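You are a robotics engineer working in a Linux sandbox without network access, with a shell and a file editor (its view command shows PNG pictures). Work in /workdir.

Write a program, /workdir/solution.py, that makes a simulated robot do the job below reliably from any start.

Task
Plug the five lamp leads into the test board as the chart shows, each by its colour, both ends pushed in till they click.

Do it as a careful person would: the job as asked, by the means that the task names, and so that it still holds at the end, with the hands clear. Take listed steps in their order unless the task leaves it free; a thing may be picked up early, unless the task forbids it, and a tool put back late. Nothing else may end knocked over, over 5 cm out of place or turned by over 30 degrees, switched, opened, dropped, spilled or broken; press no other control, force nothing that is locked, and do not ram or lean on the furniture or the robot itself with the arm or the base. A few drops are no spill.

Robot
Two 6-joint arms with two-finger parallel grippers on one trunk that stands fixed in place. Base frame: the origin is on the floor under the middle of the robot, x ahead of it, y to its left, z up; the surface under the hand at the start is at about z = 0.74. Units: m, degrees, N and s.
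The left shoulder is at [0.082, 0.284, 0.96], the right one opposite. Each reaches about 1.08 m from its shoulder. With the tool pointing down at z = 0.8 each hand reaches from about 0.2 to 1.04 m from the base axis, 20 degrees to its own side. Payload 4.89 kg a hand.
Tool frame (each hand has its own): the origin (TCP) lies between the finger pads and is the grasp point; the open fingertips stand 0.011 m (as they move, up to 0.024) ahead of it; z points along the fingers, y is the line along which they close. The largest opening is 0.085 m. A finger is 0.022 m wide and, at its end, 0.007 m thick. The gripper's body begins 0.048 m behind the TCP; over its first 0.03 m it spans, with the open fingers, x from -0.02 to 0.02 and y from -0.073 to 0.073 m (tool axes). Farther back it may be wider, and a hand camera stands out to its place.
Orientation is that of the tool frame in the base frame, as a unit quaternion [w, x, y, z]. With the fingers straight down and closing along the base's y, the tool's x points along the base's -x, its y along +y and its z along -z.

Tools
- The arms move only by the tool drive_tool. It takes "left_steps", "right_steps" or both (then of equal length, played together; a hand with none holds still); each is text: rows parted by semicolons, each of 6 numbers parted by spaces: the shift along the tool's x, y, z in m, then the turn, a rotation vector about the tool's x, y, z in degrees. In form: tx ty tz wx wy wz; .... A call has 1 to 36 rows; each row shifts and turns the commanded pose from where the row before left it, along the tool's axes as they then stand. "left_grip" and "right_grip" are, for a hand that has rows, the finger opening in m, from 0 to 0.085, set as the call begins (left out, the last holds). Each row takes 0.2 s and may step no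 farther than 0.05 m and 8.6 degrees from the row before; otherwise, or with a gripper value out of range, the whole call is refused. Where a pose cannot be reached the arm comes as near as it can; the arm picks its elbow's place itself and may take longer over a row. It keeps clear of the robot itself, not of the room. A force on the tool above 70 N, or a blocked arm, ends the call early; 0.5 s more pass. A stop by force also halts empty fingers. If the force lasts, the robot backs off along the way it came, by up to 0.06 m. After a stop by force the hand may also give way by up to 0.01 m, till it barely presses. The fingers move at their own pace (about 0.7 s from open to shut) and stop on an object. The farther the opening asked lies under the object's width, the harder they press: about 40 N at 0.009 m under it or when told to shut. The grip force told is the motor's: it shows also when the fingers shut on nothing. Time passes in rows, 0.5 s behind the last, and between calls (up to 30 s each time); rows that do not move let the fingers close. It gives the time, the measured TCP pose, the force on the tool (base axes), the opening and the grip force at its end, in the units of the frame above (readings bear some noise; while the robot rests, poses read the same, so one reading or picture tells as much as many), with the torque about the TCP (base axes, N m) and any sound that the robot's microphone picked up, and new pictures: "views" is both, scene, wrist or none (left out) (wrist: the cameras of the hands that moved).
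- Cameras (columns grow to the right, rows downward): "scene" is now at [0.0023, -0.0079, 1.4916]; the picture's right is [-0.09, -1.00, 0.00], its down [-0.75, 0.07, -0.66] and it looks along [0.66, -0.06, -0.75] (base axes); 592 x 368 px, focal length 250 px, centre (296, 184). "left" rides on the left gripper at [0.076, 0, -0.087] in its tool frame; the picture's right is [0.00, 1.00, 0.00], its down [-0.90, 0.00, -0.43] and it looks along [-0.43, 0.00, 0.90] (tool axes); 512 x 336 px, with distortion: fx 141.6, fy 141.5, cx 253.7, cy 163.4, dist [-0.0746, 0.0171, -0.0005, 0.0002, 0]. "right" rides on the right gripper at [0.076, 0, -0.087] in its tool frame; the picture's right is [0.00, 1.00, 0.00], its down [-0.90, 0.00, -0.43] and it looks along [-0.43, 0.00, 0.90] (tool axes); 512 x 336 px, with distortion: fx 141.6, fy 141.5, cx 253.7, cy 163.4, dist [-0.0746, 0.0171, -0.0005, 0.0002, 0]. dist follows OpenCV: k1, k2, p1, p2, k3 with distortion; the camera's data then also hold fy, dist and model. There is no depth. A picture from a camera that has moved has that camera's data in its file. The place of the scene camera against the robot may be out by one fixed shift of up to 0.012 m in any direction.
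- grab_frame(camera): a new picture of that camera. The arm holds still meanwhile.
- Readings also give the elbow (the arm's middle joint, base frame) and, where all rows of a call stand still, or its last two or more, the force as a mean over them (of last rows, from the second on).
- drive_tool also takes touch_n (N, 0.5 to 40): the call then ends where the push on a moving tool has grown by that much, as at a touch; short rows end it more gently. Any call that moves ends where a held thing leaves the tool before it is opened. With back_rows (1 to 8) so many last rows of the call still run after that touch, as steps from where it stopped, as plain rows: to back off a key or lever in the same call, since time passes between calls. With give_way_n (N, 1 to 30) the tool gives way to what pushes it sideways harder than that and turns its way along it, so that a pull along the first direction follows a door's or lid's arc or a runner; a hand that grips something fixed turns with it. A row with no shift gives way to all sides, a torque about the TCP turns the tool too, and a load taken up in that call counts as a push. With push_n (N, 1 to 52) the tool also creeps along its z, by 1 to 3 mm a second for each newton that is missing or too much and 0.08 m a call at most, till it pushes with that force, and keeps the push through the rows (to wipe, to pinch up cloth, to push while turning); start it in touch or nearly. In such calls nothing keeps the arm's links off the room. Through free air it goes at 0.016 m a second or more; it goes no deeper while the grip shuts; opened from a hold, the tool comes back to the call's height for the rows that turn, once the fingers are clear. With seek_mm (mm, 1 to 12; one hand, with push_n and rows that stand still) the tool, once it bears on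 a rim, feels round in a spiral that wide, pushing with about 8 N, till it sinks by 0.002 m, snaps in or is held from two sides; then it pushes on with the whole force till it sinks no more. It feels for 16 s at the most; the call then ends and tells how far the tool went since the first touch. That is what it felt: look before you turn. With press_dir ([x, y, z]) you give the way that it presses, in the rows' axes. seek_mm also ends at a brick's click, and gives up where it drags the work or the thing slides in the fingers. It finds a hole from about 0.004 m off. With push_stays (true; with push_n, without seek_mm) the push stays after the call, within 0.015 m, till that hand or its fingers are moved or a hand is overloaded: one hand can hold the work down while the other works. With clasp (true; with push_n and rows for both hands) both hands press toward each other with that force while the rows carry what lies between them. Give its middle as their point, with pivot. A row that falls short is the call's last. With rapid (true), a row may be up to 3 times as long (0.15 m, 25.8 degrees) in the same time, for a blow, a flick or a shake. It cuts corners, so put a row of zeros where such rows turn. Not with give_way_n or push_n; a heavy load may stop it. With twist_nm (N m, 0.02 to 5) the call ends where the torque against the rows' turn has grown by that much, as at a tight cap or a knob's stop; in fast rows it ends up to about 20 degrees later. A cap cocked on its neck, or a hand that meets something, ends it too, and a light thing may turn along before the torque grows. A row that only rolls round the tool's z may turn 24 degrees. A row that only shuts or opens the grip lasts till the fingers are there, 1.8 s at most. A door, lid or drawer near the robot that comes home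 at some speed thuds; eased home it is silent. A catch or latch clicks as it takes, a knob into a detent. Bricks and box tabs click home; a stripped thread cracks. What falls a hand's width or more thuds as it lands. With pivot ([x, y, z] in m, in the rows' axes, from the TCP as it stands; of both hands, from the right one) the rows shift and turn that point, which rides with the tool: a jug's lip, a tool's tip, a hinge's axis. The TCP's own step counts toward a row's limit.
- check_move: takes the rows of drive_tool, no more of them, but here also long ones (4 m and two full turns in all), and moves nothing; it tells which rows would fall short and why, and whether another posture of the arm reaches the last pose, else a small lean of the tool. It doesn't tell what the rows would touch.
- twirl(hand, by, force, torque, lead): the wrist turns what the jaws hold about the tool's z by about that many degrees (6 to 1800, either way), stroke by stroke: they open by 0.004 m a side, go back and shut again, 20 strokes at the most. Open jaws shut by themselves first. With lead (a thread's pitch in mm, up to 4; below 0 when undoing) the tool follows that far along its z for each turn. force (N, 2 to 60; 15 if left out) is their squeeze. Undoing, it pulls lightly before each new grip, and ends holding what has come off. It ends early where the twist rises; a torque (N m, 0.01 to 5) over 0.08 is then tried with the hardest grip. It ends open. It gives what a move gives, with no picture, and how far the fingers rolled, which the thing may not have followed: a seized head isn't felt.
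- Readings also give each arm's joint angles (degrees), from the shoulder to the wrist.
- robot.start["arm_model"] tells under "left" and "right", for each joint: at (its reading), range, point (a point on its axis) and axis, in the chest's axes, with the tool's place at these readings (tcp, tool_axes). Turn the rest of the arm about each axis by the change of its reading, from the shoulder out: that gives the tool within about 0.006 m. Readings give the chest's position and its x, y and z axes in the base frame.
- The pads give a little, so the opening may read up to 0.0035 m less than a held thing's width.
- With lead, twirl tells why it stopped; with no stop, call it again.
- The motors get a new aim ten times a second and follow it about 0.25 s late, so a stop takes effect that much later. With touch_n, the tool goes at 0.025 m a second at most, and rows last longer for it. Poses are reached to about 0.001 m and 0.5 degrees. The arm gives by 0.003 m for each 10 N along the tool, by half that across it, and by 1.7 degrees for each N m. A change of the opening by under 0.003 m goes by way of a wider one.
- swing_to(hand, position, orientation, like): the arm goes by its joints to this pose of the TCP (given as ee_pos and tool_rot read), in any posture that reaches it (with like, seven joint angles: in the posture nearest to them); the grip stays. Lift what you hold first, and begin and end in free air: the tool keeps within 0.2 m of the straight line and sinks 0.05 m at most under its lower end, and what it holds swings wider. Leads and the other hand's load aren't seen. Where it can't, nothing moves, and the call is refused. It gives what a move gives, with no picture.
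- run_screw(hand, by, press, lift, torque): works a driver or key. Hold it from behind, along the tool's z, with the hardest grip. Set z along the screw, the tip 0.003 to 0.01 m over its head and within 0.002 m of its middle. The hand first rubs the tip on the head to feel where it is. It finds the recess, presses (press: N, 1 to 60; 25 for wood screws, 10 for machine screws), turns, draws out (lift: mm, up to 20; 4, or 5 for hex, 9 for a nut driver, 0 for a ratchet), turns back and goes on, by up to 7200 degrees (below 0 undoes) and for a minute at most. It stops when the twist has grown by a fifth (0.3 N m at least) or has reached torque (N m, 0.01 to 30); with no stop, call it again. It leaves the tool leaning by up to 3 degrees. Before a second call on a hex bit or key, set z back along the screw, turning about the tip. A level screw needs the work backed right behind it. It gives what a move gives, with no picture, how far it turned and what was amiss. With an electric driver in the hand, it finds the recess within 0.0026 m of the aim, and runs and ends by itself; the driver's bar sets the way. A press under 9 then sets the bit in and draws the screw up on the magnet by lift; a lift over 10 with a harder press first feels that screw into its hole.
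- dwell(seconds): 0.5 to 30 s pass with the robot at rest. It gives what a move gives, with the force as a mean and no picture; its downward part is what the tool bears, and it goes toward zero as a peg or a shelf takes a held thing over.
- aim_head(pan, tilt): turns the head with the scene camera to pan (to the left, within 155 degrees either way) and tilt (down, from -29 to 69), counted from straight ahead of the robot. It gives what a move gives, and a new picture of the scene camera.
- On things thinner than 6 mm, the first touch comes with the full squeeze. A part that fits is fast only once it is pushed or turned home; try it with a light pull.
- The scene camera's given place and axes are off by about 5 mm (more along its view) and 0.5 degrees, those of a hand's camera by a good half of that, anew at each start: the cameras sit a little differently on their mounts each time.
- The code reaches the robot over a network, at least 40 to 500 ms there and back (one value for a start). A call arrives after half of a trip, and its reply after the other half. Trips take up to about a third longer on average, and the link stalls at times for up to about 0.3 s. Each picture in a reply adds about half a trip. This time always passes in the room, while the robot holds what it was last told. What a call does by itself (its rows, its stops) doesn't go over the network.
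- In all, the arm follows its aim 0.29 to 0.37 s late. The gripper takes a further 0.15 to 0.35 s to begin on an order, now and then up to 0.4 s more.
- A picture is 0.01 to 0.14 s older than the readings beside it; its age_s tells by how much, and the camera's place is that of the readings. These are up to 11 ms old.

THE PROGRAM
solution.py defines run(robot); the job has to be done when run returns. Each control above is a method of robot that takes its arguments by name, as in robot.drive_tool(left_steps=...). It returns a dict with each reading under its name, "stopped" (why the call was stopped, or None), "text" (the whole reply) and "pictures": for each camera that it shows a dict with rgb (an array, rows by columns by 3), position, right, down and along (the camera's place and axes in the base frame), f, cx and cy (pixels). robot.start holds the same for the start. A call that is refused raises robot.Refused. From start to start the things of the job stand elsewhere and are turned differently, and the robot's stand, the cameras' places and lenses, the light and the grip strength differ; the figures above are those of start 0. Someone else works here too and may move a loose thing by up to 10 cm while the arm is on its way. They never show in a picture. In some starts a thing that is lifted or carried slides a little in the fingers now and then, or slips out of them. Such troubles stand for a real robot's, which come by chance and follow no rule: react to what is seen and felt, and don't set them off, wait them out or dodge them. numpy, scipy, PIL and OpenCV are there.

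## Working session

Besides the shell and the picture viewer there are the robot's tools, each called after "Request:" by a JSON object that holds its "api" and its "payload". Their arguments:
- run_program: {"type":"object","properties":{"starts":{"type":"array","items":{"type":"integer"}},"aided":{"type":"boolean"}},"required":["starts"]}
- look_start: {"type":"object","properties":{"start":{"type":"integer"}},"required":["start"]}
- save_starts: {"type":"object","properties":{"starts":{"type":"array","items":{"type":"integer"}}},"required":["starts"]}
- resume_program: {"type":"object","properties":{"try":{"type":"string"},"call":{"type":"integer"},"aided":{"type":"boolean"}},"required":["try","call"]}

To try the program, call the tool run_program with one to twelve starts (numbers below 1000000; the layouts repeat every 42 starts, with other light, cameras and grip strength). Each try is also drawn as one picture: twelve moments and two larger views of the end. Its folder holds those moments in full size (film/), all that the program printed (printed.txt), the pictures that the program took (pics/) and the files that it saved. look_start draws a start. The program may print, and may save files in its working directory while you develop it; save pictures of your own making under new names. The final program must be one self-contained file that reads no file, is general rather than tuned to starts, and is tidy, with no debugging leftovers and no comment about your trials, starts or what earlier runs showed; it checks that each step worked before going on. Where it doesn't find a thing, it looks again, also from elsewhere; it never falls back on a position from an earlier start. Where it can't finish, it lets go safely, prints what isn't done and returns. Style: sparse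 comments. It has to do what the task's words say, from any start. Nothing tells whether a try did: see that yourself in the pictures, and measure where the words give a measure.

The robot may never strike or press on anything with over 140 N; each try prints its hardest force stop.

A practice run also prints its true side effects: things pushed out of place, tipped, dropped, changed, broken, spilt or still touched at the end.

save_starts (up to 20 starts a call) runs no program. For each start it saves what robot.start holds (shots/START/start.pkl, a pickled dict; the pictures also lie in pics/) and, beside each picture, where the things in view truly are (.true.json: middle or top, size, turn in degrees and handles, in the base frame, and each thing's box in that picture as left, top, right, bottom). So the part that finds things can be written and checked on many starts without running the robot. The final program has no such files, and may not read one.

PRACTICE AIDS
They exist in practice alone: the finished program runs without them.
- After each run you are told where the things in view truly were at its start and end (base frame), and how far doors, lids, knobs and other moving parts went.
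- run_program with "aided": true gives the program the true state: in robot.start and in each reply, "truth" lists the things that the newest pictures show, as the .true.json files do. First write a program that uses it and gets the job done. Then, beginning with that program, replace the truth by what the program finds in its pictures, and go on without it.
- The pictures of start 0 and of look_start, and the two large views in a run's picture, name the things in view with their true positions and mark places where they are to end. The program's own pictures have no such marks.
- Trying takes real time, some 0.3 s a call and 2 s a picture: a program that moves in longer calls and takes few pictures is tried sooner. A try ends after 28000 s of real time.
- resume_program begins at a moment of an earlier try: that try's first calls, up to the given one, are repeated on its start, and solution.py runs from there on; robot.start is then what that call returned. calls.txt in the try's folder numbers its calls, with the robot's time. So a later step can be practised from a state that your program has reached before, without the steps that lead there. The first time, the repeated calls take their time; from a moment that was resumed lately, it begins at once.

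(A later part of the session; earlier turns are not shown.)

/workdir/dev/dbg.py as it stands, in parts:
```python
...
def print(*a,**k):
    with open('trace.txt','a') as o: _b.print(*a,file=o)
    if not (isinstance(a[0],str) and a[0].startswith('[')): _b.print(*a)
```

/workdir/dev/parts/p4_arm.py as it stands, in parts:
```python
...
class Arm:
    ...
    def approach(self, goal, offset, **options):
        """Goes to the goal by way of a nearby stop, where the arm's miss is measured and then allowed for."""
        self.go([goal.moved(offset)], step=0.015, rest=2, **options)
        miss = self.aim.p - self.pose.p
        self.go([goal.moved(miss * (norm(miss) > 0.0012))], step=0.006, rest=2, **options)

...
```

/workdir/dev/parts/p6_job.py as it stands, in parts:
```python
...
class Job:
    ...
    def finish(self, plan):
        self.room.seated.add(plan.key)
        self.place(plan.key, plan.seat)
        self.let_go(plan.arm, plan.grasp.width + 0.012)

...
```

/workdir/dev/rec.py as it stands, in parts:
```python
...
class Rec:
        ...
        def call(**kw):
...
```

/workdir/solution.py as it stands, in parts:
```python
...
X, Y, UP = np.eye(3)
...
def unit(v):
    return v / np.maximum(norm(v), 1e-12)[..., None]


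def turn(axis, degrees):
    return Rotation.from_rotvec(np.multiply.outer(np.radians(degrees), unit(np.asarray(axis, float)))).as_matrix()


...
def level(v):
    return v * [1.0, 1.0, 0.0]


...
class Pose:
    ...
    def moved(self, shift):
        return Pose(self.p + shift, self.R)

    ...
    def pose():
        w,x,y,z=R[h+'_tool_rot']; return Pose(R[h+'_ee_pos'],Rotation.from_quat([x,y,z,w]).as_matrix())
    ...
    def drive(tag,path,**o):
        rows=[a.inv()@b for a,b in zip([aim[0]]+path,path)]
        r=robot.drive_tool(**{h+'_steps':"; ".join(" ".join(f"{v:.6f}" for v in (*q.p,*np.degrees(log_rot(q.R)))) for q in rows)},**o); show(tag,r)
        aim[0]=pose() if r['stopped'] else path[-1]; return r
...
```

```bash
cd /workdir/runs/016_start14; head -5 printed.txt | cut -c1-250; ls . pics | head -30; tail -45 calls.txt | head -12; sed -n '70,80p' ../015_start14/calls.txt
```

```text
seek p [ 16.  -21.8  51.6] slant 47.5 F [1.63, -0.94, 8.07] T [0.12, 0.08, -0.03] None  0.0027
    [([0.639, -0.041, 0.797], 10)]
rock 4 p [ 15.4 -20.4  52.2] slant 44.1 F [6.57, -3.51, 19.32] T [0.25, 0.13, -0.07] None  0.0027
    [([0.639, -0.04, 0.797], 10)]
rock 8 p [ 12.6 -17.2  54.4] slant 40.1 F [5.54, -2.6, 20.94] T [0.31, 0.16, -0.05] None  0.0027
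.:
calls.txt
film
film.png
pics
printed.txt
solution.py

pics:
105_right.json
105_right.png
107_right.json
107_right.png
109_right.json
109_right.png
111_right.json
111_right.png
113_right.json
113_right.png
116_right.json
116_right.png
120_right.json
120_right.png
123_right.json
123_right.png
126_right.json
126_right.png
130_right.json
130_right.png
133_right.json
70 233.8 s drive_tool
71 239.7 s drive_tool
72 244.6 s drive_tool
73 249.2 s drive_tool
74 253.0 s drive_tool
75 253.2 s grab_frame
76 255.8 s drive_tool
77 257.3 s drive_tool
78 274.9 s drive_tool
79 275.2 s grab_frame
80 277.3 s drive_tool
81 277.7 s grab_frame
70 235.4 s drive_tool
71 241.3 s drive_tool
72 246.3 s drive_tool
73 251.0 s drive_tool
74 254.7 s drive_tool
75 255.1 s grab_frame
76 257.7 s drive_tool
77 259.5 s drive_tool
78 270.2 s drive_tool
79 272.8 s drive_tool
80 275.6 s drive_tool
```

View /workdir/runs/016_start14/film.png

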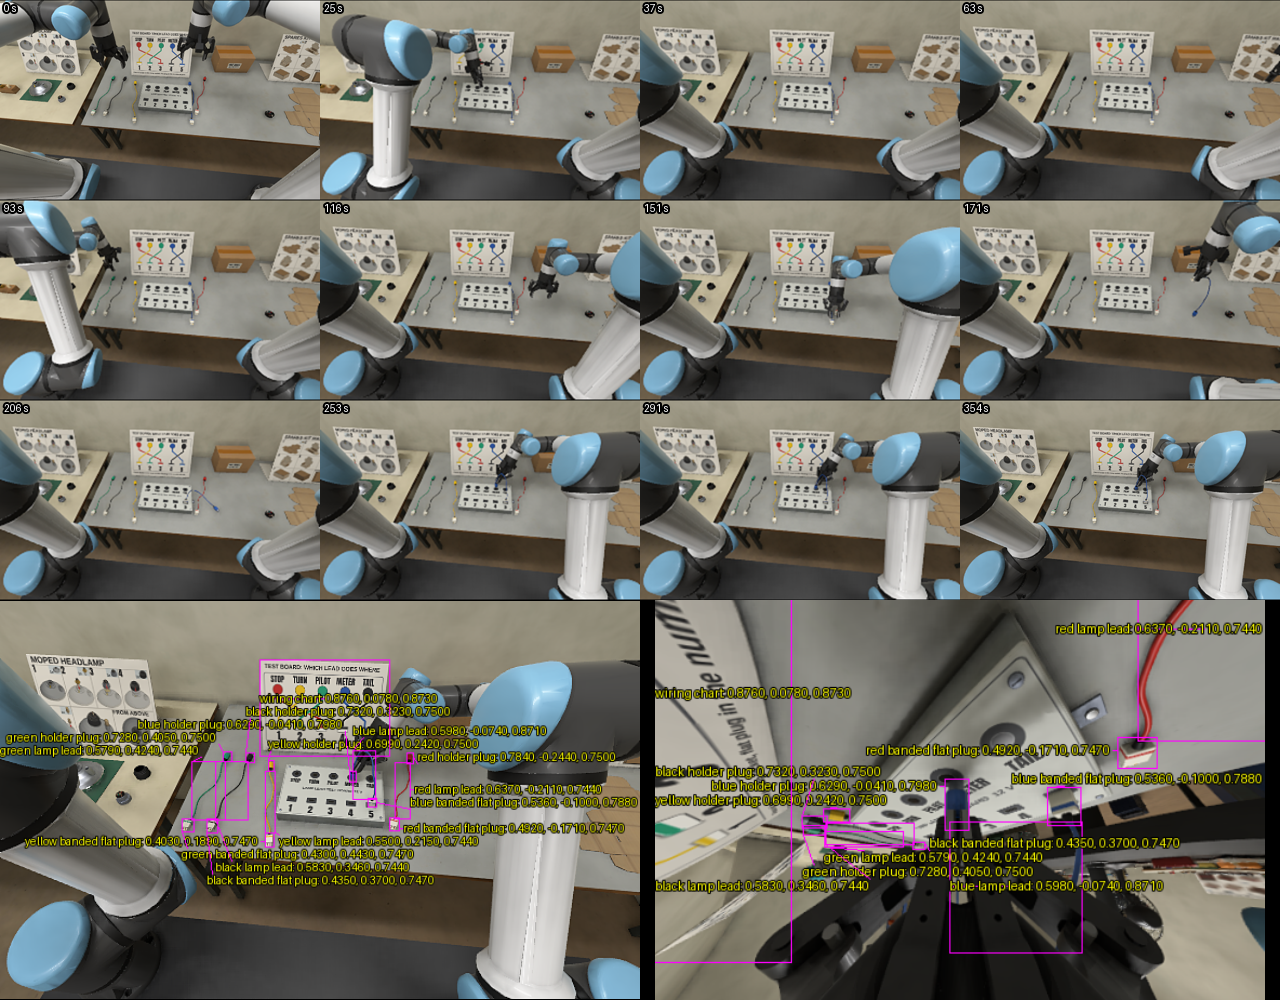

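```bash
cd /workdir/dev; cat > x2.py <<'E'
class Done(BaseException): pass
def _ph(self,plan):
    arm,key,grasp=plan.arm,plan.key,plan.grasp; robot=self.robot; h=arm.name
    S=plan.seat@[0,0,0.012]; end=plan.seat@grasp.held
    nm=key[0]+{'holder':' holder plug','flat':' banded flat plug'}[key[1]]
    def show(tag,r):
        lean=unit(level(-end.R[:,2])); d=(arm.pose.p-end.p)*1000
        print('[',tag,'lean %.1f z %.1f'%(d@lean,d[2]),'sl %.1f'%(np.degrees(np.arccos(-arm.pose.R[2,2]))-grasp.slant),'F',r.get(h+'_mean force') or r[h+'_force'],r.get('heard') or '',(r['stopped'] or '')[28:45],r[h+'_grip_force'])
        return r
    def truth():
        r=robot.grab_frame(camera=h); print('[     ',[(t['centre'][2],t.get('tilt')) for t in r['truth'] if t['name']==nm])
    def seek(n=20,w=5):
        return show('seek',arm.call('0 0 0 0 0 0; 0 0 0 0 0 0',push_n=n,seek_mm=w,press_dir=[float(v) for v in arm.aim.R.T@-UP]))
    def rocked(P,a):
        T=turn(P.R[:,1],a*grasp.camera); return Pose(S+T@(P.p-S),T@P.R)
    def pull():
        P=arm.pose
        for k in range(1,12):
            r=show('pull %d'%k,arm.drive([P.moved(0.001*k*UP)],rest=3))
            if k in (2,4,6): truth()
            if k>4 and abs(r[h+'_mean force'][2])<0.8: break
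        truth()
        arm.drive([arm.aim.moved(0.015*UP),end.moved(0.03*UP)],step=0.006)
    def place(err):
        truth()
        arm.approach(rocked(end,err).moved((NOSE[key[1]]+0.004)*UP),0.01*UP,touch_n=10); truth()
    print('[ ====',key,grasp.slant,grasp.camera,h)
    for err in ([0] if key[1]=='flat' else [(-10,10,0),(10,-10,0),(-13,-7,0),(0,-10,7)][int(self.room.board.p[1]*1e4)%4]):
        print('[ -- err',err); place(err); r=seek(); truth()
        if not r.get('heard') and (arm.pose.p-end.p)[2]<0.0075:
            P=arm.aim
            for a in (4,8,12,-4,-8):
                r=show('rock %d'%a,arm.drive([rocked(P,a).moved(-0.005*UP)],step=0.003,spin=2,rest=2)); truth()
                if r.get('heard'): break
            show('relax',arm.drive([arm.pose],rest=2)); truth()
        pull()
    if key[1]=='holder': raise Done()
    place(0); seek(); self.finish(plan)
Job.push_home=_ph
_r2=run
def run(robot):
    try: _r2(robot)
    except Done: print('done')
E
cat parts/p*.py rec.py dbg.py x2.py > ../solution.py
```

```text
(no output)
```

Request:
{"api": "run_program", "payload": {"starts": [14,39,41,2,6,29], "aided": true}}

```text
start 14: the program ran to its end; ended at 407 s after 171 calls; force stops 0; side effects: lamp lead blue holder is still touched; picture: runs/017_start14/film.png
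truly, at the start (base frame, m): red lamp lead middle [0.638, -0.207, 0.744]; red holder plug middle [0.784, -0.244, 0.75], turned -104.0 degrees; red banded flat plug middle [0.492, -0.171, 0.747], turned -104.0 degrees; yellow lamp lead middle [0.55, 0.215, 0.744]; yellow holder plug middle [0.699, 0.242, 0.75], turned -80.0 degrees; yellow banded flat plug middle [0.403, 0.189, 0.747], turned -80.0 degrees; green lamp lead middle [0.579, 0.424, 0.744]; green holder plug middle [0.728, 0.405, 0.75], turned -97.0 degrees; green banded flat plug middle [0.43, 0.443, 0.747], turned -97.0 degrees; blue lamp lead middle [0.576, -0.148, 0.747]; blue holder plug middle [0.725, -0.136, 0.75], turned -89.0 degrees; blue banded flat plug middle [0.424, -0.139, 0.747], turned -89.0 degrees; black lamp lead middle [0.583, 0.346, 0.744]; black holder plug middle [0.732, 0.323, 0.75], turned -99.0 degrees; black banded flat plug middle [0.435, 0.37, 0.747], turned -99.0 degrees; wiring chart middle [0.876, 0.078, 0.873], turned -88.0 degrees
truly, at the end (base frame, m): red lamp lead middle [0.637, -0.21, 0.744]; red holder plug middle [0.783, -0.244, 0.75], turned -101.0 degrees; red banded flat plug middle [0.492, -0.171, 0.747], turned -104.0 degrees; yellow lamp lead middle [0.55, 0.215, 0.744]; yellow holder plug middle [0.699, 0.242, 0.75], turned -80.0 degrees; yellow banded flat plug middle [0.403, 0.189, 0.747], turned -80.0 degrees; green lamp lead middle [0.579, 0.424, 0.744]; green holder plug middle [0.728, 0.405, 0.75], turned -97.0 degrees; green banded flat plug middle [0.43, 0.443, 0.747], turned -97.0 degrees; blue lamp lead middle [0.595, -0.081, 0.88]; blue holder plug middle [0.64, -0.04, 0.816], turned -90.0 degrees; blue banded flat plug middle [0.536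, -0.1, 0.787], turned -90.0 degrees; black lamp lead middle [0.583, 0.346, 0.744]; black holder plug middle [0.732, 0.323, 0.75], turned -99.0 degrees; black banded flat plug middle [0.435, 0.37, 0.747], turned -99.0 degrees; wiring chart middle [0.876, 0.078, 0.873], turned -88.0 degrees
done

start 39: the program ran to its end; ended at 452 s after 207 calls; force stops 0; side effects: lamp lead blue holder is still touched; picture: runs/017_start39/film.png
truly, at the start (base frame, m): red lamp lead middle [0.643, -0.376, 0.744]; red holder plug middle [0.787, -0.334, 0.75], turned -74.0 degrees; red banded flat plug middle [0.499, -0.419, 0.747], turned -74.0 degrees; yellow lamp lead middle [0.588, 0.193, 0.744]; yellow holder plug middle [0.738, 0.207, 0.75], turned -85.0 degrees; yellow banded flat plug middle [0.438, 0.179, 0.747], turned -85.0 degrees; green lamp lead middle [0.699, 0.36, 0.752]; green holder plug middle [0.849, 0.337, 0.75], turned -97.0 degrees; green banded flat plug middle [0.551, 0.376, 0.747], turned -97.0 degrees; blue lamp lead middle [0.585, -0.26, 0.744]; blue holder plug middle [0.729, -0.304, 0.75], turned -107.0 degrees; blue banded flat plug middle [0.441, -0.215, 0.747], turned -107.0 degrees; black lamp lead middle [0.556, 0.334, 0.744]; black holder plug middle [0.706, 0.354, 0.75], turned -83.0 degrees; black banded flat plug middle [0.407, 0.315, 0.747], turned -83.0 degrees; wiring chart middle [0.881, -0.049, 0.873], turned -89.0 degrees
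truly, at the end (base frame, m): red lamp lead middle [0.643, -0.376, 0.744]; red holder plug middle [0.787, -0.334, 0.75], turned -74.0 degrees; red banded flat plug middle [0.499, -0.419, 0.747], turned -74.0 degrees; yellow lamp lead middle [0.588, 0.193, 0.744]; yellow holder plug middle [0.738, 0.207, 0.75], turned -85.0 degrees; yellow banded flat plug middle [0.438, 0.179, 0.747], turned -85.0 degrees; green lamp lead middle [0.699, 0.36, 0.752]; green holder plug middle [0.849, 0.337, 0.75], turned -97.0 degrees; green banded flat plug middle [0.551, 0.376, 0.747], turned -97.0 degrees; blue lamp lead middle [0.589, -0.116, 0.88]; blue holder plug middle [0.641, -0.091, 0.818], turned -90.0 degrees; blue banded flat plug middle [0.535, -0.15, 0.787], turned -90.0 degrees; black lamp lead middle [0.556, 0.334, 0.744]; black holder plug middle [0.706, 0.354, 0.75], turned -83.0 degrees; black banded flat plug middle [0.407, 0.315, 0.747], turned -83.0 degrees; wiring chart middle [0.881, -0.049, 0.873], turned -89.0 degrees
done

start 41: the program ran to its end; ended at 362 s after 150 calls; force stops 0; side effects: lamp lead blue holder is still touched; picture: runs/017_start41/film.png
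truly, at the start (base frame, m): red lamp lead middle [0.757, -0.309, 0.744]; red holder plug middle [0.905, -0.337, 0.75], turned -101.0 degrees; red banded flat plug middle [0.609, -0.28, 0.747], turned -101.0 degrees; yellow lamp lead middle [0.663, 0.237, 0.754]; yellow holder plug middle [0.802, 0.297, 0.75], turned -68.0 degrees; yellow banded flat plug middle [0.524, 0.182, 0.747], turned -68.0 degrees; green lamp lead middle [0.75, 0.375, 0.744]; green holder plug middle [0.891, 0.43, 0.75], turned -68.0 degrees; green banded flat plug middle [0.611, 0.32, 0.747], turned -68.0 degrees; blue lamp lead middle [0.659, -0.223, 0.744]; blue holder plug middle [0.805, -0.262, 0.75], turned -105.0 degrees; blue banded flat plug middle [0.514, -0.184, 0.747], turned -105.0 degrees; black lamp lead middle [0.795, 0.248, 0.744]; black holder plug middle [0.946, 0.259, 0.75], turned -86.0 degrees; black banded flat plug middle [0.646, 0.237, 0.747], turned -86.0 degrees; dust boot middle [0.72, 0.67, 0.755], turned -90.0 degrees
truly, at the end (base frame, m): red banded flat plug middle [0.61, -0.28, 0.747], turned -100.0 degrees; yellow lamp lead middle [0.663, 0.237, 0.754]; yellow holder plug middle [0.802, 0.297, 0.75], turned -68.0 degrees; yellow banded flat plug middle [0.524, 0.182, 0.747], turned -68.0 degrees; green lamp lead middle [0.75, 0.375, 0.744]; green holder plug middle [0.891, 0.43, 0.75], turned -68.0 degrees; green banded flat plug middle [0.611, 0.32, 0.747], turned -68.0 degrees; blue lamp lead middle [0.68, -0.058, 0.877]; blue holder plug middle [0.741, -0.04, 0.812], turned -135.0 degrees; blue banded flat plug middle [0.636, -0.1, 0.787], turned -89.0 degrees; black lamp lead middle [0.795, 0.248, 0.744]; black holder plug middle [0.946,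 0.259, 0.75], turned -86.0 degrees; black banded flat plug middle [0.646, 0.237, 0.747], turned -86.0 degrees; wiring chart middle [0.985, -0.019, 0.873], turned -101.0 degrees; lamp holder middle [0.61, 0.68, 0.76], turned -90.0 degrees
truly, parts that move: brown mailer left front ear turns from 90 (shut) to 0 (open) degrees: -0 at the start, -0 to -0 on the way, -0 at the end
done

start 2: the program ran to its end; ended at 394 s after 183 calls; force stops 0; side effects: lamp lead blue holder is still touched; picture: runs/017_start2/film.png
truly, at the start (base frame, m): red lamp lead middle [0.71, -0.394, 0.744]; red holder plug middle [0.861, -0.38, 0.75], turned -85.0 degrees; red banded flat plug middle [0.561, -0.408, 0.747], turned -85.0 degrees; yellow lamp lead middle [0.72, 0.188, 0.744]; yellow holder plug middle [0.87, 0.17, 0.75], turned -97.0 degrees; yellow banded flat plug middle [0.571, 0.205, 0.747], turned -97.0 degrees; green lamp lead middle [0.798, 0.325, 0.744]; green holder plug middle [0.942, 0.37, 0.75], turned -73.0 degrees; green banded flat plug middle [0.655, 0.28, 0.748], turned -73.0 degrees; blue lamp lead middle [0.712, -0.199, 0.747]; blue holder plug middle [0.863, -0.223, 0.75], turned -103.0 degrees; blue banded flat plug middle [0.57, -0.154, 0.747], turned -104.0 degrees; black lamp lead middle [0.682, 0.303, 0.744]; black holder plug middle [0.826, 0.259, 0.75], turned -107.0 degrees; black banded flat plug middle [0.539, 0.347, 0.747], turned -107.0 degrees
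truly, at the end (base frame, m): red lamp lead middle [0.71, -0.392, 0.744]; red banded flat plug middle [0.562, -0.408, 0.747], turned -81.0 degrees; yellow lamp lead middle [0.72, 0.188, 0.744]; yellow holder plug middle [0.87, 0.17, 0.75], turned -97.0 degrees; yellow banded flat plug middle [0.571, 0.205, 0.747], turned -97.0 degrees; green lamp lead middle [0.798, 0.325, 0.744]; green holder plug middle [0.942, 0.37, 0.75], turned -73.0 degrees; green banded flat plug middle [0.655, 0.28, 0.748], turned -73.0 degrees; blue lamp lead middle [0.715, -0.051, 0.87]; blue holder plug middle [0.791, -0.091, 0.817], turned -149.0 degrees; blue banded flat plug middle [0.701, -0.027, 0.792], turned -121.0 degrees; black lamp lead middle [0.682, 0.303, 0.744]; black holder plug middle [0.826, 0.259, 0.75], turned -107.0 degrees; black banded flat plug middle [0.539, 0.347, 0.747], turned -107.0 degrees; wiring chart middle [1.003, 0.059, 0.873], turned -90.0 degrees; lamp holder middle [0.66, 0.63, 0.76], turned -90.0 degrees
truly, parts that move: brown mailer left front ear turns from 90 (shut) to 0 (open) degrees: -0 at the start, -0 to -0 on the way, -0 at the end; brown mailer left inner wall turns from 90 (shut) to 0 (open) degrees: -0 at the start, -0 to -0 on the way, -0 at the end
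done

start 6: the program ran to its end; ended at 382 s after 173 calls; force stops 0; side effects: lamp lead blue holder is still touched; picture: runs/017_start6/film.png
truly, at the start (base frame, m): red lamp lead middle [0.654, -0.271, 0.744]; red holder plug middle [0.79, -0.333, 0.75], turned -110.0 degrees; red banded flat plug middle [0.52, -0.205, 0.747], turned -115.0 degrees; yellow lamp lead middle [0.681, 0.133, 0.746]; yellow holder plug middle [0.829, 0.111, 0.75], turned -94.0 degrees; yellow banded flat plug middle [0.529, 0.129, 0.747], turned -93.0 degrees; green lamp lead middle [0.694, 0.288, 0.744]; green holder plug middle [0.836, 0.238, 0.75], turned -110.0 degrees; green banded flat plug middle [0.552, 0.338, 0.747], turned -110.0 degrees; blue lamp lead middle [0.723, -0.282, 0.745]; blue holder plug middle [0.874, -0.295, 0.75], turned -98.0 degrees; blue banded flat plug middle [0.574, -0.281, 0.748], turned -88.0 degrees; black lamp lead middle [0.766, 0.284, 0.745]; black holder plug middle [0.916, 0.274, 0.75], turned -94.0 degrees; black banded flat plug middle [0.616, 0.295, 0.748], turned -94.0 degrees; coiled holder lead middle [0.62, -0.65, 0.749], turned -60.0 degrees
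truly, at the end (base frame, m): red lamp lead middle [0.654, -0.271, 0.744]; red banded flat plug middle [0.52, -0.205, 0.747], turned -115.0 degrees; yellow lamp lead middle [0.681, 0.133, 0.746]; yellow holder plug middle [0.829, 0.111, 0.75], turned -94.0 degrees; yellow banded flat plug middle [0.529, 0.129, 0.747], turned -93.0 degrees; green lamp lead middle [0.694, 0.288, 0.744]; green holder plug middle [0.836, 0.238, 0.75], turned -110.0 degrees; green banded flat plug middle [0.552, 0.338, 0.747], turned -110.0 degrees; blue lamp lead middle [0.694, -0.118, 0.878]; blue holder plug middle [0.739, -0.09, 0.816], turned -45.0 degrees; blue banded flat plug middle [0.636, -0.15, 0.787], turned -90.0 degrees; black lamp lead middle [0.766, 0.284, 0.745]; black holder plug middle [0.916, 0.274, 0.75], turned -94.0 degrees; black banded flat plug middle [0.616, 0.295, 0.748], turned -94.0 degrees; wiring chart middle [0.985, -0.012, 0.873], turned -97.0 degrees; lamp holder middle [0.61, 0.63, 0.76], turned -90.0 degrees
done

start 29: the program ran to its end; ended at 353 s after 163 calls; force stops 0; side effects: lamp lead blue holder is still touched; picture: runs/017_start29/film.png
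truly, at the start (base frame, m): red lamp lead middle [0.644, -0.404, 0.744]; red holder plug middle [0.795, -0.416, 0.75], turned -94.0 degrees; red banded flat plug middle [0.495, -0.394, 0.748], turned -94.0 degrees; yellow lamp lead middle [0.631, 0.144, 0.744]; yellow holder plug middle [0.776, 0.185, 0.75], turned -74.0 degrees; yellow banded flat plug middle [0.487, 0.102, 0.747], turned -74.0 degrees; green lamp lead middle [0.632, 0.239, 0.744]; green holder plug middle [0.783, 0.258, 0.75], turned -80.0 degrees; green banded flat plug middle [0.486, 0.207, 0.747], turned -80.0 degrees; blue lamp lead middle [0.551, -0.373, 0.744]; blue holder plug middle [0.696, -0.328, 0.75], turned -72.0 degrees; blue banded flat plug middle [0.408, -0.418, 0.747], turned -72.0 degrees; black lamp lead middle [0.545, 0.222, 0.744]; black holder plug middle [0.695, 0.231, 0.75], turned -86.0 degrees; black banded flat plug middle [0.395, 0.212, 0.747], turned -86.0 degrees; wiring chart middle [0.87, -0.12, 0.873], turned -95.0 degrees
truly, at the end (base frame, m): red lamp lead middle [0.644, -0.404, 0.744]; red holder plug middle [0.795, -0.416, 0.75], turned -94.0 degrees; red banded flat plug middle [0.495, -0.396, 0.747], turned -91.0 degrees; yellow lamp lead middle [0.631, 0.144, 0.744]; yellow holder plug middle [0.776, 0.185, 0.75], turned -74.0 degrees; yellow banded flat plug middle [0.487, 0.102, 0.747], turned -74.0 degrees; green lamp lead middle [0.632, 0.239, 0.744]; green holder plug middle [0.783, 0.258, 0.75], turned -80.0 degrees; green banded flat plug middle [0.486, 0.207, 0.747], turned -80.0 degrees; blue lamp lead middle [0.587, -0.163, 0.878]; blue holder plug middle [0.64, -0.139, 0.815], turned -90.0 degrees; blue banded flat plug middle [0.536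, -0.2, 0.787], turned -90.0 degrees; black lamp lead middle [0.545, 0.222, 0.744]; black holder plug middle [0.695, 0.231, 0.75], turned -86.0 degrees; black banded flat plug middle [0.395, 0.212, 0.747], turned -86.0 degrees; wiring chart middle [0.87, -0.12, 0.873], turned -95.0 degrees
done
```

```bash
cd /workdir; ls; ls dev dev/parts; wc -l dev/parts/*; ls runs | tail -30
```

```text
dev
pics
runs
shots
solution.py
start0
dev:
008_start0.pk
008_start12.pk
a.txt
a0.txt
a1.txt
base.py
cam.py
dbg.py
e1.py
e2.py
e3.py
e4.py
e5.py
e6.py
e7.py
fake.py
inhand.pk
kin0.py
lib.py
m.png
m1.py
m2.png
m2.py
m3.py
m4.py
mk.sh
mont.py
parts
pv.py
rec.py
sc.py
show.py
st.py
stats.py
sv.py
t1.py
t10.py
t11.py
t12.py
t13.py
t14.py
t15.py
t16.py
t17.py
t18.py
t19.py
t2.py
t20.py
t21.py
t22.py
t23.py
t24.py
t3.py
t4.py
t5.py
t6.py
t7.py
t8.py
t9.py
tl.py
vv.py
why.py
x0.py
x1.py
x2.py

dev/parts:
p0_geom.py
p1_robot.py
p2_board.py
p3_plugs.py
p4_arm.py
p5_plan.py
p6_job.py
  115 dev/parts/p0_geom.py
  140 dev/parts/p1_robot.py
  185 dev/parts/p2_board.py
  212 dev/parts/p3_plugs.py
  255 dev/parts/p4_arm.py
  258 dev/parts/p5_plan.py
  484 dev/parts/p6_job.py
 1649 total
008_start12
008_start14
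009_start0
010_start20
011_start20
012_start20
013_start20
014_start0
014_start14
014_start39
014_start5
015_start1
015_start12
015_start14
015_start19
015_start2
015_start29
015_start39
015_start40
015_start41
015_start5
015_start6
015_start9
016_start14
017_start14
017_start2
017_start29
017_start39
017_start41
017_start6
```

```bash
cd /workdir; cat dev/x2.py; for s in 14 39; do echo "#### $s"; grep '^\[ ' runs/017_start$s/trace.txt | cut -c1-170 | tail -90; done
```

```text
class Done(BaseException): pass
def _ph(self,plan):
    arm,key,grasp=plan.arm,plan.key,plan.grasp; robot=self.robot; h=arm.name
    S=plan.seat@[0,0,0.012]; end=plan.seat@grasp.held
    nm=key[0]+{'holder':' holder plug','flat':' banded flat plug'}[key[1]]
    def show(tag,r):
        lean=unit(level(-end.R[:,2])); d=(arm.pose.p-end.p)*1000
        print('[',tag,'lean %.1f z %.1f'%(d@lean,d[2]),'sl %.1f'%(np.degrees(np.arccos(-arm.pose.R[2,2]))-grasp.slant),'F',r.get(h+'_mean force') or r[h+'_force'],r.get('heard') or '',(r['stopped'] or '')[28:45],r[h+'_grip_force'])
        return r
    def truth():
        r=robot.grab_frame(camera=h); print('[     ',[(t['centre'][2],t.get('tilt')) for t in r['truth'] if t['name']==nm])
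    def seek(n=20,w=5):
        return show('seek',arm.call('0 0 0 0 0 0; 0 0 0 0 0 0',push_n=n,seek_mm=w,press_dir=[float(v) for v in arm.aim.R.T@-UP]))
    def rocked(P,a):
        T=turn(P.R[:,1],a*grasp.camera); return Pose(S+T@(P.p-S),T@P.R)
    def pull():
        P=arm.pose
        for k in range(1,12):
            r=show('pull %d'%k,arm.drive([P.moved(0.001*k*UP)],rest=3))
            if k in (2,4,6): truth()
            if k>4 and abs(r[h+'_mean force'][2])<0.8: break
        truth()
        arm.drive([arm.aim.moved(0.015*UP),end.moved(0.03*UP)],step=0.006)
    def place(err):
        truth()
        arm.approach(rocked(end,err).moved((NOSE[key[1]]+0.004)*UP),0.01*UP,touch_n=10); truth()
    print('[ ====',key,grasp.slant,grasp.camera,h)
    for err in ([0] if key[1]=='flat' else [(-10,10,0),(10,-10,0),(-13,-7,0),(0,-10,7)][int(self.room.board.p[1]*1e4)%4]):
        print('[ -- err',err); place(err); r=seek(); truth()
        if not r.get('heard') and (arm.pose.p-end.p)[2]<0.0075:
            P=arm.aim
            for a in (4,8,12,-4,-8):
                r=show('rock %d'%a,arm.drive([rocked(P,a).moved(-0.005*UP)],step=0.003,spin=2,rest=2)); truth()
                if r.get('heard'): break
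            show('relax',arm.drive([arm.pose],rest=2)); truth()
        pull()
    if key[1]=='holder': raise Done()
    place(0); seek(); self.finish(plan)
Job.push_home=_ph
_r2=run
def run(robot):
    try: _r2(robot)
    except Done: print('done')
#### 14
[      [(0.802, 3)]
[ seek lean 1.8 z -2.7 sl 3.6 F [-0.22, -0.18, 7.28] snap ): it sank and be 29.4
[      [(0.787, 0)]
[ pull 1 lean 1.9 z -2.7 sl 3.6 F [0.16, 0.0, 0.09]   29.2
[ pull 2 lean 1.8 z -2.6 sl 3.4 F [-0.63, 0.33, -3.58]   28.2
[      [(0.787, 0)]
[ pull 3 lean 1.7 z -1.4 sl 3.2 F [-1.31, -0.09, -8.87]   28.3
[ pull 4 lean 1.7 z -0.0 sl 3.2 F [-1.86, 0.13, -8.57]   28.7
[      [(0.79, 0)]
[ pull 5 lean 1.6 z 0.2 sl 3.2 F [-1.93, 0.34, -8.67]   29.1
[ pull 6 lean 1.6 z 3.3 sl 3.4 F [-2.13, -0.09, -4.26]   28.8
[      [(0.793, 0)]
[ pull 7 lean 1.6 z 3.5 sl 3.2 F [-3.4, -0.46, -4.05]   28.5
[ pull 8 lean 1.8 z 5.3 sl 3.6 F [-1.38, 0.04, -1.88] pop  28.8
[ pull 9 lean 1.7 z 6.2 sl 3.4 F [-2.65, 0.03, -0.74]   28.7
[      [(0.796, 0)]
[      [(0.818, 4)]
[      [(0.802, 3)]
[ seek lean 2.1 z -2.8 sl 3.7 F [-1.42, 0.18, 7.39] snap ): it sank and be 29.1
[ ==== ('blue', 'holder') 35 1 right
[ -- err -13
[      [(0.826, 6)]
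[      [(0.802, 18)]
[ seek lean 13.2 z -0.4 sl 18.7 F [1.79, -1.5, 9.18]  ): it sank and be 29.0
[      [(0.792, 23)]
[ rock 4 lean 11.8 z 1.1 sl 15.7 F [-1.51, -0.33, 13.23]   28.8
[      [(0.792, 20)]
[ rock 8 lean 9.5 z 2.4 sl 11.7 F [-4.09, 0.56, 13.66]   28.7
[      [(0.792, 16)]
[ rock 12 lean 7.4 z 4.0 sl 7.7 F [-3.17, -1.05, 13.77]   28.7
[      [(0.792, 12)]
[ rock -4 lean 14.2 z -2.8 sl 23.9 F [-4.75, 4.23, 17.55]   29.1
[      [(0.791, 24)]
[ rock -8 lean 15.9 z -4.7 sl 27.4 F [-5.0, 2.86, 18.55]   29.0
[      [(0.791, 28)]
[ relax lean 15.7 z -4.5 sl 27.3 F [-1.48, 0.55, 5.21]   29.0
[      [(0.791, 27)]
[ pull 1 lean 15.7 z -4.0 sl 26.9 F [-0.54, 0.33, -0.89]   28.7
[ pull 2 lean 16.6 z -2.1 sl 27.5 F [1.35, -1.27, -0.15]   28.9
[      [(0.794, 27)]
[ pull 3 lean 17.1 z -1.4 sl 27.6 F [3.12, -0.54, 1.26]   28.5
[ pull 4 lean 16.6 z -0.5 sl 27.7 F [0.02, -0.21, -0.22]   28.9
[      [(0.795, 27)]
[ pull 5 lean 16.7 z 0.5 sl 27.7 F [0.05, -0.28, -0.31]   28.3
[      [(0.796, 27)]
[ -- err -7
[      [(0.816, 0)]
[      [(0.803, 7)]
[ seek lean 5.8 z 1.7 sl 9.3 F [0.23, -0.58, 7.24]  ): it sank and be 28.8
[      [(0.79, 8)]
[ rock 4 lean 3.6 z 2.4 sl 5.7 F [-2.9, 0.36, 10.42]   28.9
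[      [(0.79, 4)]
[ rock 8 lean 0.9 z 1.0 sl 1.5 F [-2.57, -0.39, 6.47]   28.6
[      [(0.788, 0)]
[ rock 12 lean -1.3 z 1.4 sl -2.3 F [-2.44, 0.69, 6.07] snap  28.8
[      [(0.787, 4)]
[ relax lean -1.2 z 1.4 sl -2.1 F [-1.12, -0.24, 3.11]   28.7
[      [(0.787, 4)]
[ pull 1 lean -1.0 z 1.3 sl -2.0 F [-2.55, 0.01, 1.15]   28.9
[ pull 2 lean -1.1 z 1.3 sl -2.1 F [-0.4, -0.52, -2.9]   28.6
[      [(0.787, 3)]
[ pull 3 lean -1.3 z 1.4 sl -2.2 F [0.79, -0.62, -6.94]   28.8
[ pull 4 lean -1.2 z 1.8 sl -2.3 F [1.05, 2.01, -9.54]   28.9
[      [(0.788, 3)]
[ pull 5 lean -1.7 z 3.7 sl -2.3 F [1.17, -0.36, -9.83]   28.8
[ pull 6 lean -1.6 z 4.2 sl -2.1 F [-1.76, 1.01, -9.29]   29.1
[      [(0.791, 3)]
[ pull 7 lean -1.2 z 7.8 sl -2.0 F [-3.68, -0.56, -3.07]   28.4
[ pull 8 lean -1.2 z 7.8 sl -2.0 F [-3.78, -0.54, -2.81]   29.3
[ pull 9 lean -1.3 z 11.1 sl -1.9 F [-2.56, 1.17, -0.83] pop  28.6
[ pull 10 lean -1.3 z 11.1 sl -1.9 F [-2.42, 0.98, -0.54]   28.8
[      [(0.797, 3)]
[ -- err 0
[      [(0.815, 1)]
[      [(0.801, 1)]
[ seek lean 1.4 z -0.9 sl 2.2 F [-0.94, -0.67, 6.99] snap ): it sank and be 28.9
[      [(0.786, 0)]
[ pull 1 lean 1.3 z -0.8 sl 2.0 F [0.43, -0.18, -2.94]   29.0
[ pull 2 lean 1.2 z -0.8 sl 1.9 F [1.0, -0.47, -6.7]   28.5
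[      [(0.786, 0)]
[ pull 3 lean 0.9 z 0.2 sl 1.9 F [0.7, -1.0, -8.31]   28.7
[ pull 4 lean 1.1 z 0.2 sl 2.1 F [1.04, 1.46, -7.66]   29.1
[      [(0.787, 0)]
[ pull 5 lean 1.4 z 0.8 sl 2.1 F [1.13, 3.13, -8.24]   28.3
[ pull 6 lean 1.0 z 3.1 sl 1.9 F [1.13, -0.36, -8.54]   28.6
[      [(0.79, 0)]
[ pull 7 lean 1.1 z 5.6 sl 2.1 F [0.03, -1.09, -2.57]   29.0
[ pull 8 lean 1.1 z 5.9 sl 2.1 F [0.59, -0.47, -2.77]   28.9
[ pull 9 lean 1.2 z 8.4 sl 2.1 F [-0.18, -0.38, -0.53] pop  28.6
[      [(0.795, 0)]
#### 39
[ pull 2 lean -0.9 z -1.4 sl 1.5 F [-0.81, -2.54, -5.97]   30.9
[      [(0.787, 2)]
[ pull 3 lean -1.1 z -1.3 sl 1.2 F [-3.21, -0.18, -7.74]   30.8
[ pull 4 lean -0.9 z -0.8 sl 1.3 F [-1.71, -2.25, -7.84]   31.0
[      [(0.788, 2)]
[ pull 5 lean -0.8 z 0.0 sl 1.4 F [-2.1, -0.05, -7.87]   30.9
[ pull 6 lean -0.9 z 1.2 sl 1.4 F [-2.46, 0.11, -7.7]   30.3
[      [(0.79, 2)]
[ pull 7 lean -1.0 z 2.2 sl 1.4 F [-2.41, -0.13, -7.97]   30.4
[ pull 8 lean -0.7 z 6.3 sl 1.7 F [-3.34, 1.79, -1.99]   30.9
[ pull 9 lean -0.6 z 7.9 sl 1.8 F [-1.4, 0.25, 0.67] pop  30.2
[      [(0.796, 2)]
[      [(0.818, 0)]
[      [(0.802, 0)]
[ seek lean 0.2 z -1.5 sl 2.6 F [-0.18, -0.26, 7.41] snap ): it sank and be 30.3
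[ ==== ('blue', 'holder') 35 1 right
[ -- err -10
[      [(0.827, 2)]
[      [(0.801, 12)]
[ seek lean 7.6 z 1.3 sl 14.2 F [0.63, -1.43, 8.85]  ): it sank and be 30.8
[      [(0.792, 15)]
[ rock 4 lean 5.5 z 2.7 sl 10.8 F [-3.81, 0.93, 14.26]   31.2
[      [(0.792, 12)]
[ rock 8 lean 3.3 z 2.9 sl 6.8 F [-4.74, 0.95, 12.5]   31.0
[      [(0.791, 8)]
[ rock 12 lean 0.4 z 3.3 sl 2.6 F [-2.63, 1.16, 7.87]   30.9
[      [(0.791, 4)]
[ rock -4 lean 8.0 z -1.7 sl 18.3 F [-3.88, 4.12, 10.73]   31.3
[      [(0.79, 15)]
[ rock -8 lean 9.3 z -3.2 sl 22.6 F [-8.38, 4.52, 10.31]   30.6
[      [(0.79, 16)]
[ relax lean 8.8 z -2.7 sl 22.4 F [-1.38, 1.18, 1.19]   30.7
[      [(0.791, 15)]
[ pull 1 lean 8.6 z -2.0 sl 21.9 F [-1.05, -0.03, -2.44]   30.9
[ pull 2 lean 8.8 z -1.4 sl 22.0 F [-0.27, -0.72, -3.28]   30.5
[      [(0.792, 14)]
[ pull 3 lean 8.7 z -0.7 sl 22.0 F [2.64, 0.34, -3.45]   31.1
[ pull 4 lean 9.1 z 1.5 sl 22.3 F [1.49, -0.53, -2.56]   31.3
[      [(0.795, 14)]
[ pull 5 lean 9.2 z 1.5 sl 22.3 F [1.8, -0.36, 1.0]   31.0
[ pull 6 lean 9.3 z 2.9 sl 22.1 F [2.4, -2.74, -0.9]   30.6
[      [(0.796, 14)]
[ pull 7 lean 8.3 z 3.7 sl 22.4 F [0.06, -0.2, -0.13]   31.0
[      [(0.797, 14)]
[ -- err 10
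[      [(0.817, 8)]
[      [(0.802, 18)]
[ seek lean -8.3 z 6.6 sl -7.5 F [-1.36, 0.56, 8.74]  ): it sank and be 30.6
[      [(0.792, 13)]
[ rock 4 lean -10.0 z 6.8 sl -11.3 F [-4.26, -0.58, 12.43]   31.0
[      [(0.792, 16)]
[ rock 8 lean -12.2 z 7.3 sl -15.3 F [-1.05, -0.15, 10.56]   31.1
[      [(0.792, 17)]
[ rock 12 lean -13.9 z 7.3 sl -19.7 F [1.98, -5.7, 13.44]   30.9
[      [(0.792, 18)]
[ rock -4 lean -3.6 z 4.1 sl -3.9 F [0.53, -6.0, 7.68]   30.5
[      [(0.791, 3)]
[ rock -8 lean -1.2 z 2.5 sl -0.1 F [-0.49, -4.05, 5.75]   30.9
[      [(0.79, 1)]
[ relax lean -1.1 z 2.5 sl -0.0 F [-2.49, -0.78, 2.92]   31.3
[      [(0.79, 2)]
[ pull 1 lean -1.1 z 2.5 sl -0.0 F [-2.94, -0.37, 0.66]   31.1
[ pull 2 lean -1.1 z 2.5 sl -0.2 F [-2.31, -2.59, -1.62]   30.6
[      [(0.79, 1)]
[ pull 3 lean -1.3 z 5.2 sl -0.3 F [0.12, -0.93, -3.59]   31.1
[ pull 4 lean -1.3 z 5.2 sl -0.3 F [0.13, -0.6, -2.76]   30.9
[      [(0.793, 1)]
[ pull 5 lean -1.1 z 7.2 sl -0.3 F [0.51, -0.29, -0.88]   30.7
[ pull 6 lean -1.2 z 8.0 sl -0.3 F [0.17, -0.07, -0.53]   31.0
[      [(0.796, 1)]
[      [(0.796, 1)]
[ -- err 0
[      [(0.817, 1)]
[      [(0.803, 1)]
[ seek lean -0.6 z -1.8 sl 0.7 F [-1.35, 0.97, 6.55] snap ): it sank and be 30.7
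[      [(0.786, 2)]
[ pull 1 lean -0.6 z -1.8 sl 0.7 F [-0.32, 0.35, 0.32]   31.2
[ pull 2 lean -0.6 z -1.8 sl 0.9 F [-2.76, 0.01, -1.71]   30.7
[      [(0.786, 2)]
[ pull 3 lean -0.7 z -1.7 sl 0.6 F [-2.24, -2.54, -7.2]   30.5
[ pull 4 lean -0.7 z -1.4 sl 0.7 F [-2.01, -1.1, -8.0]   30.8
[      [(0.787, 2)]
[ pull 5 lean -0.8 z 0.2 sl 0.7 F [-2.18, -1.46, -8.14]   31.1
[ pull 6 lean -0.8 z 0.3 sl 0.7 F [-2.29, -1.35, -8.27]   30.5
[      [(0.788, 2)]
[ pull 7 lean -0.6 z 1.8 sl 0.7 F [-2.16, -1.28, -8.22]   31.4
[ pull 8 lean -0.8 z 5.8 sl 0.8 F [-0.41, -1.3, -1.56]   30.8
[ pull 9 lean -0.8 z 7.8 sl 0.7 F [-0.1, -2.5, -0.85] pop  30.9
[ pull 10 lean -0.8 z 7.8 sl 0.7 F [-0.24, -2.99, -0.59]   31.0
[      [(0.796, 2)]
```

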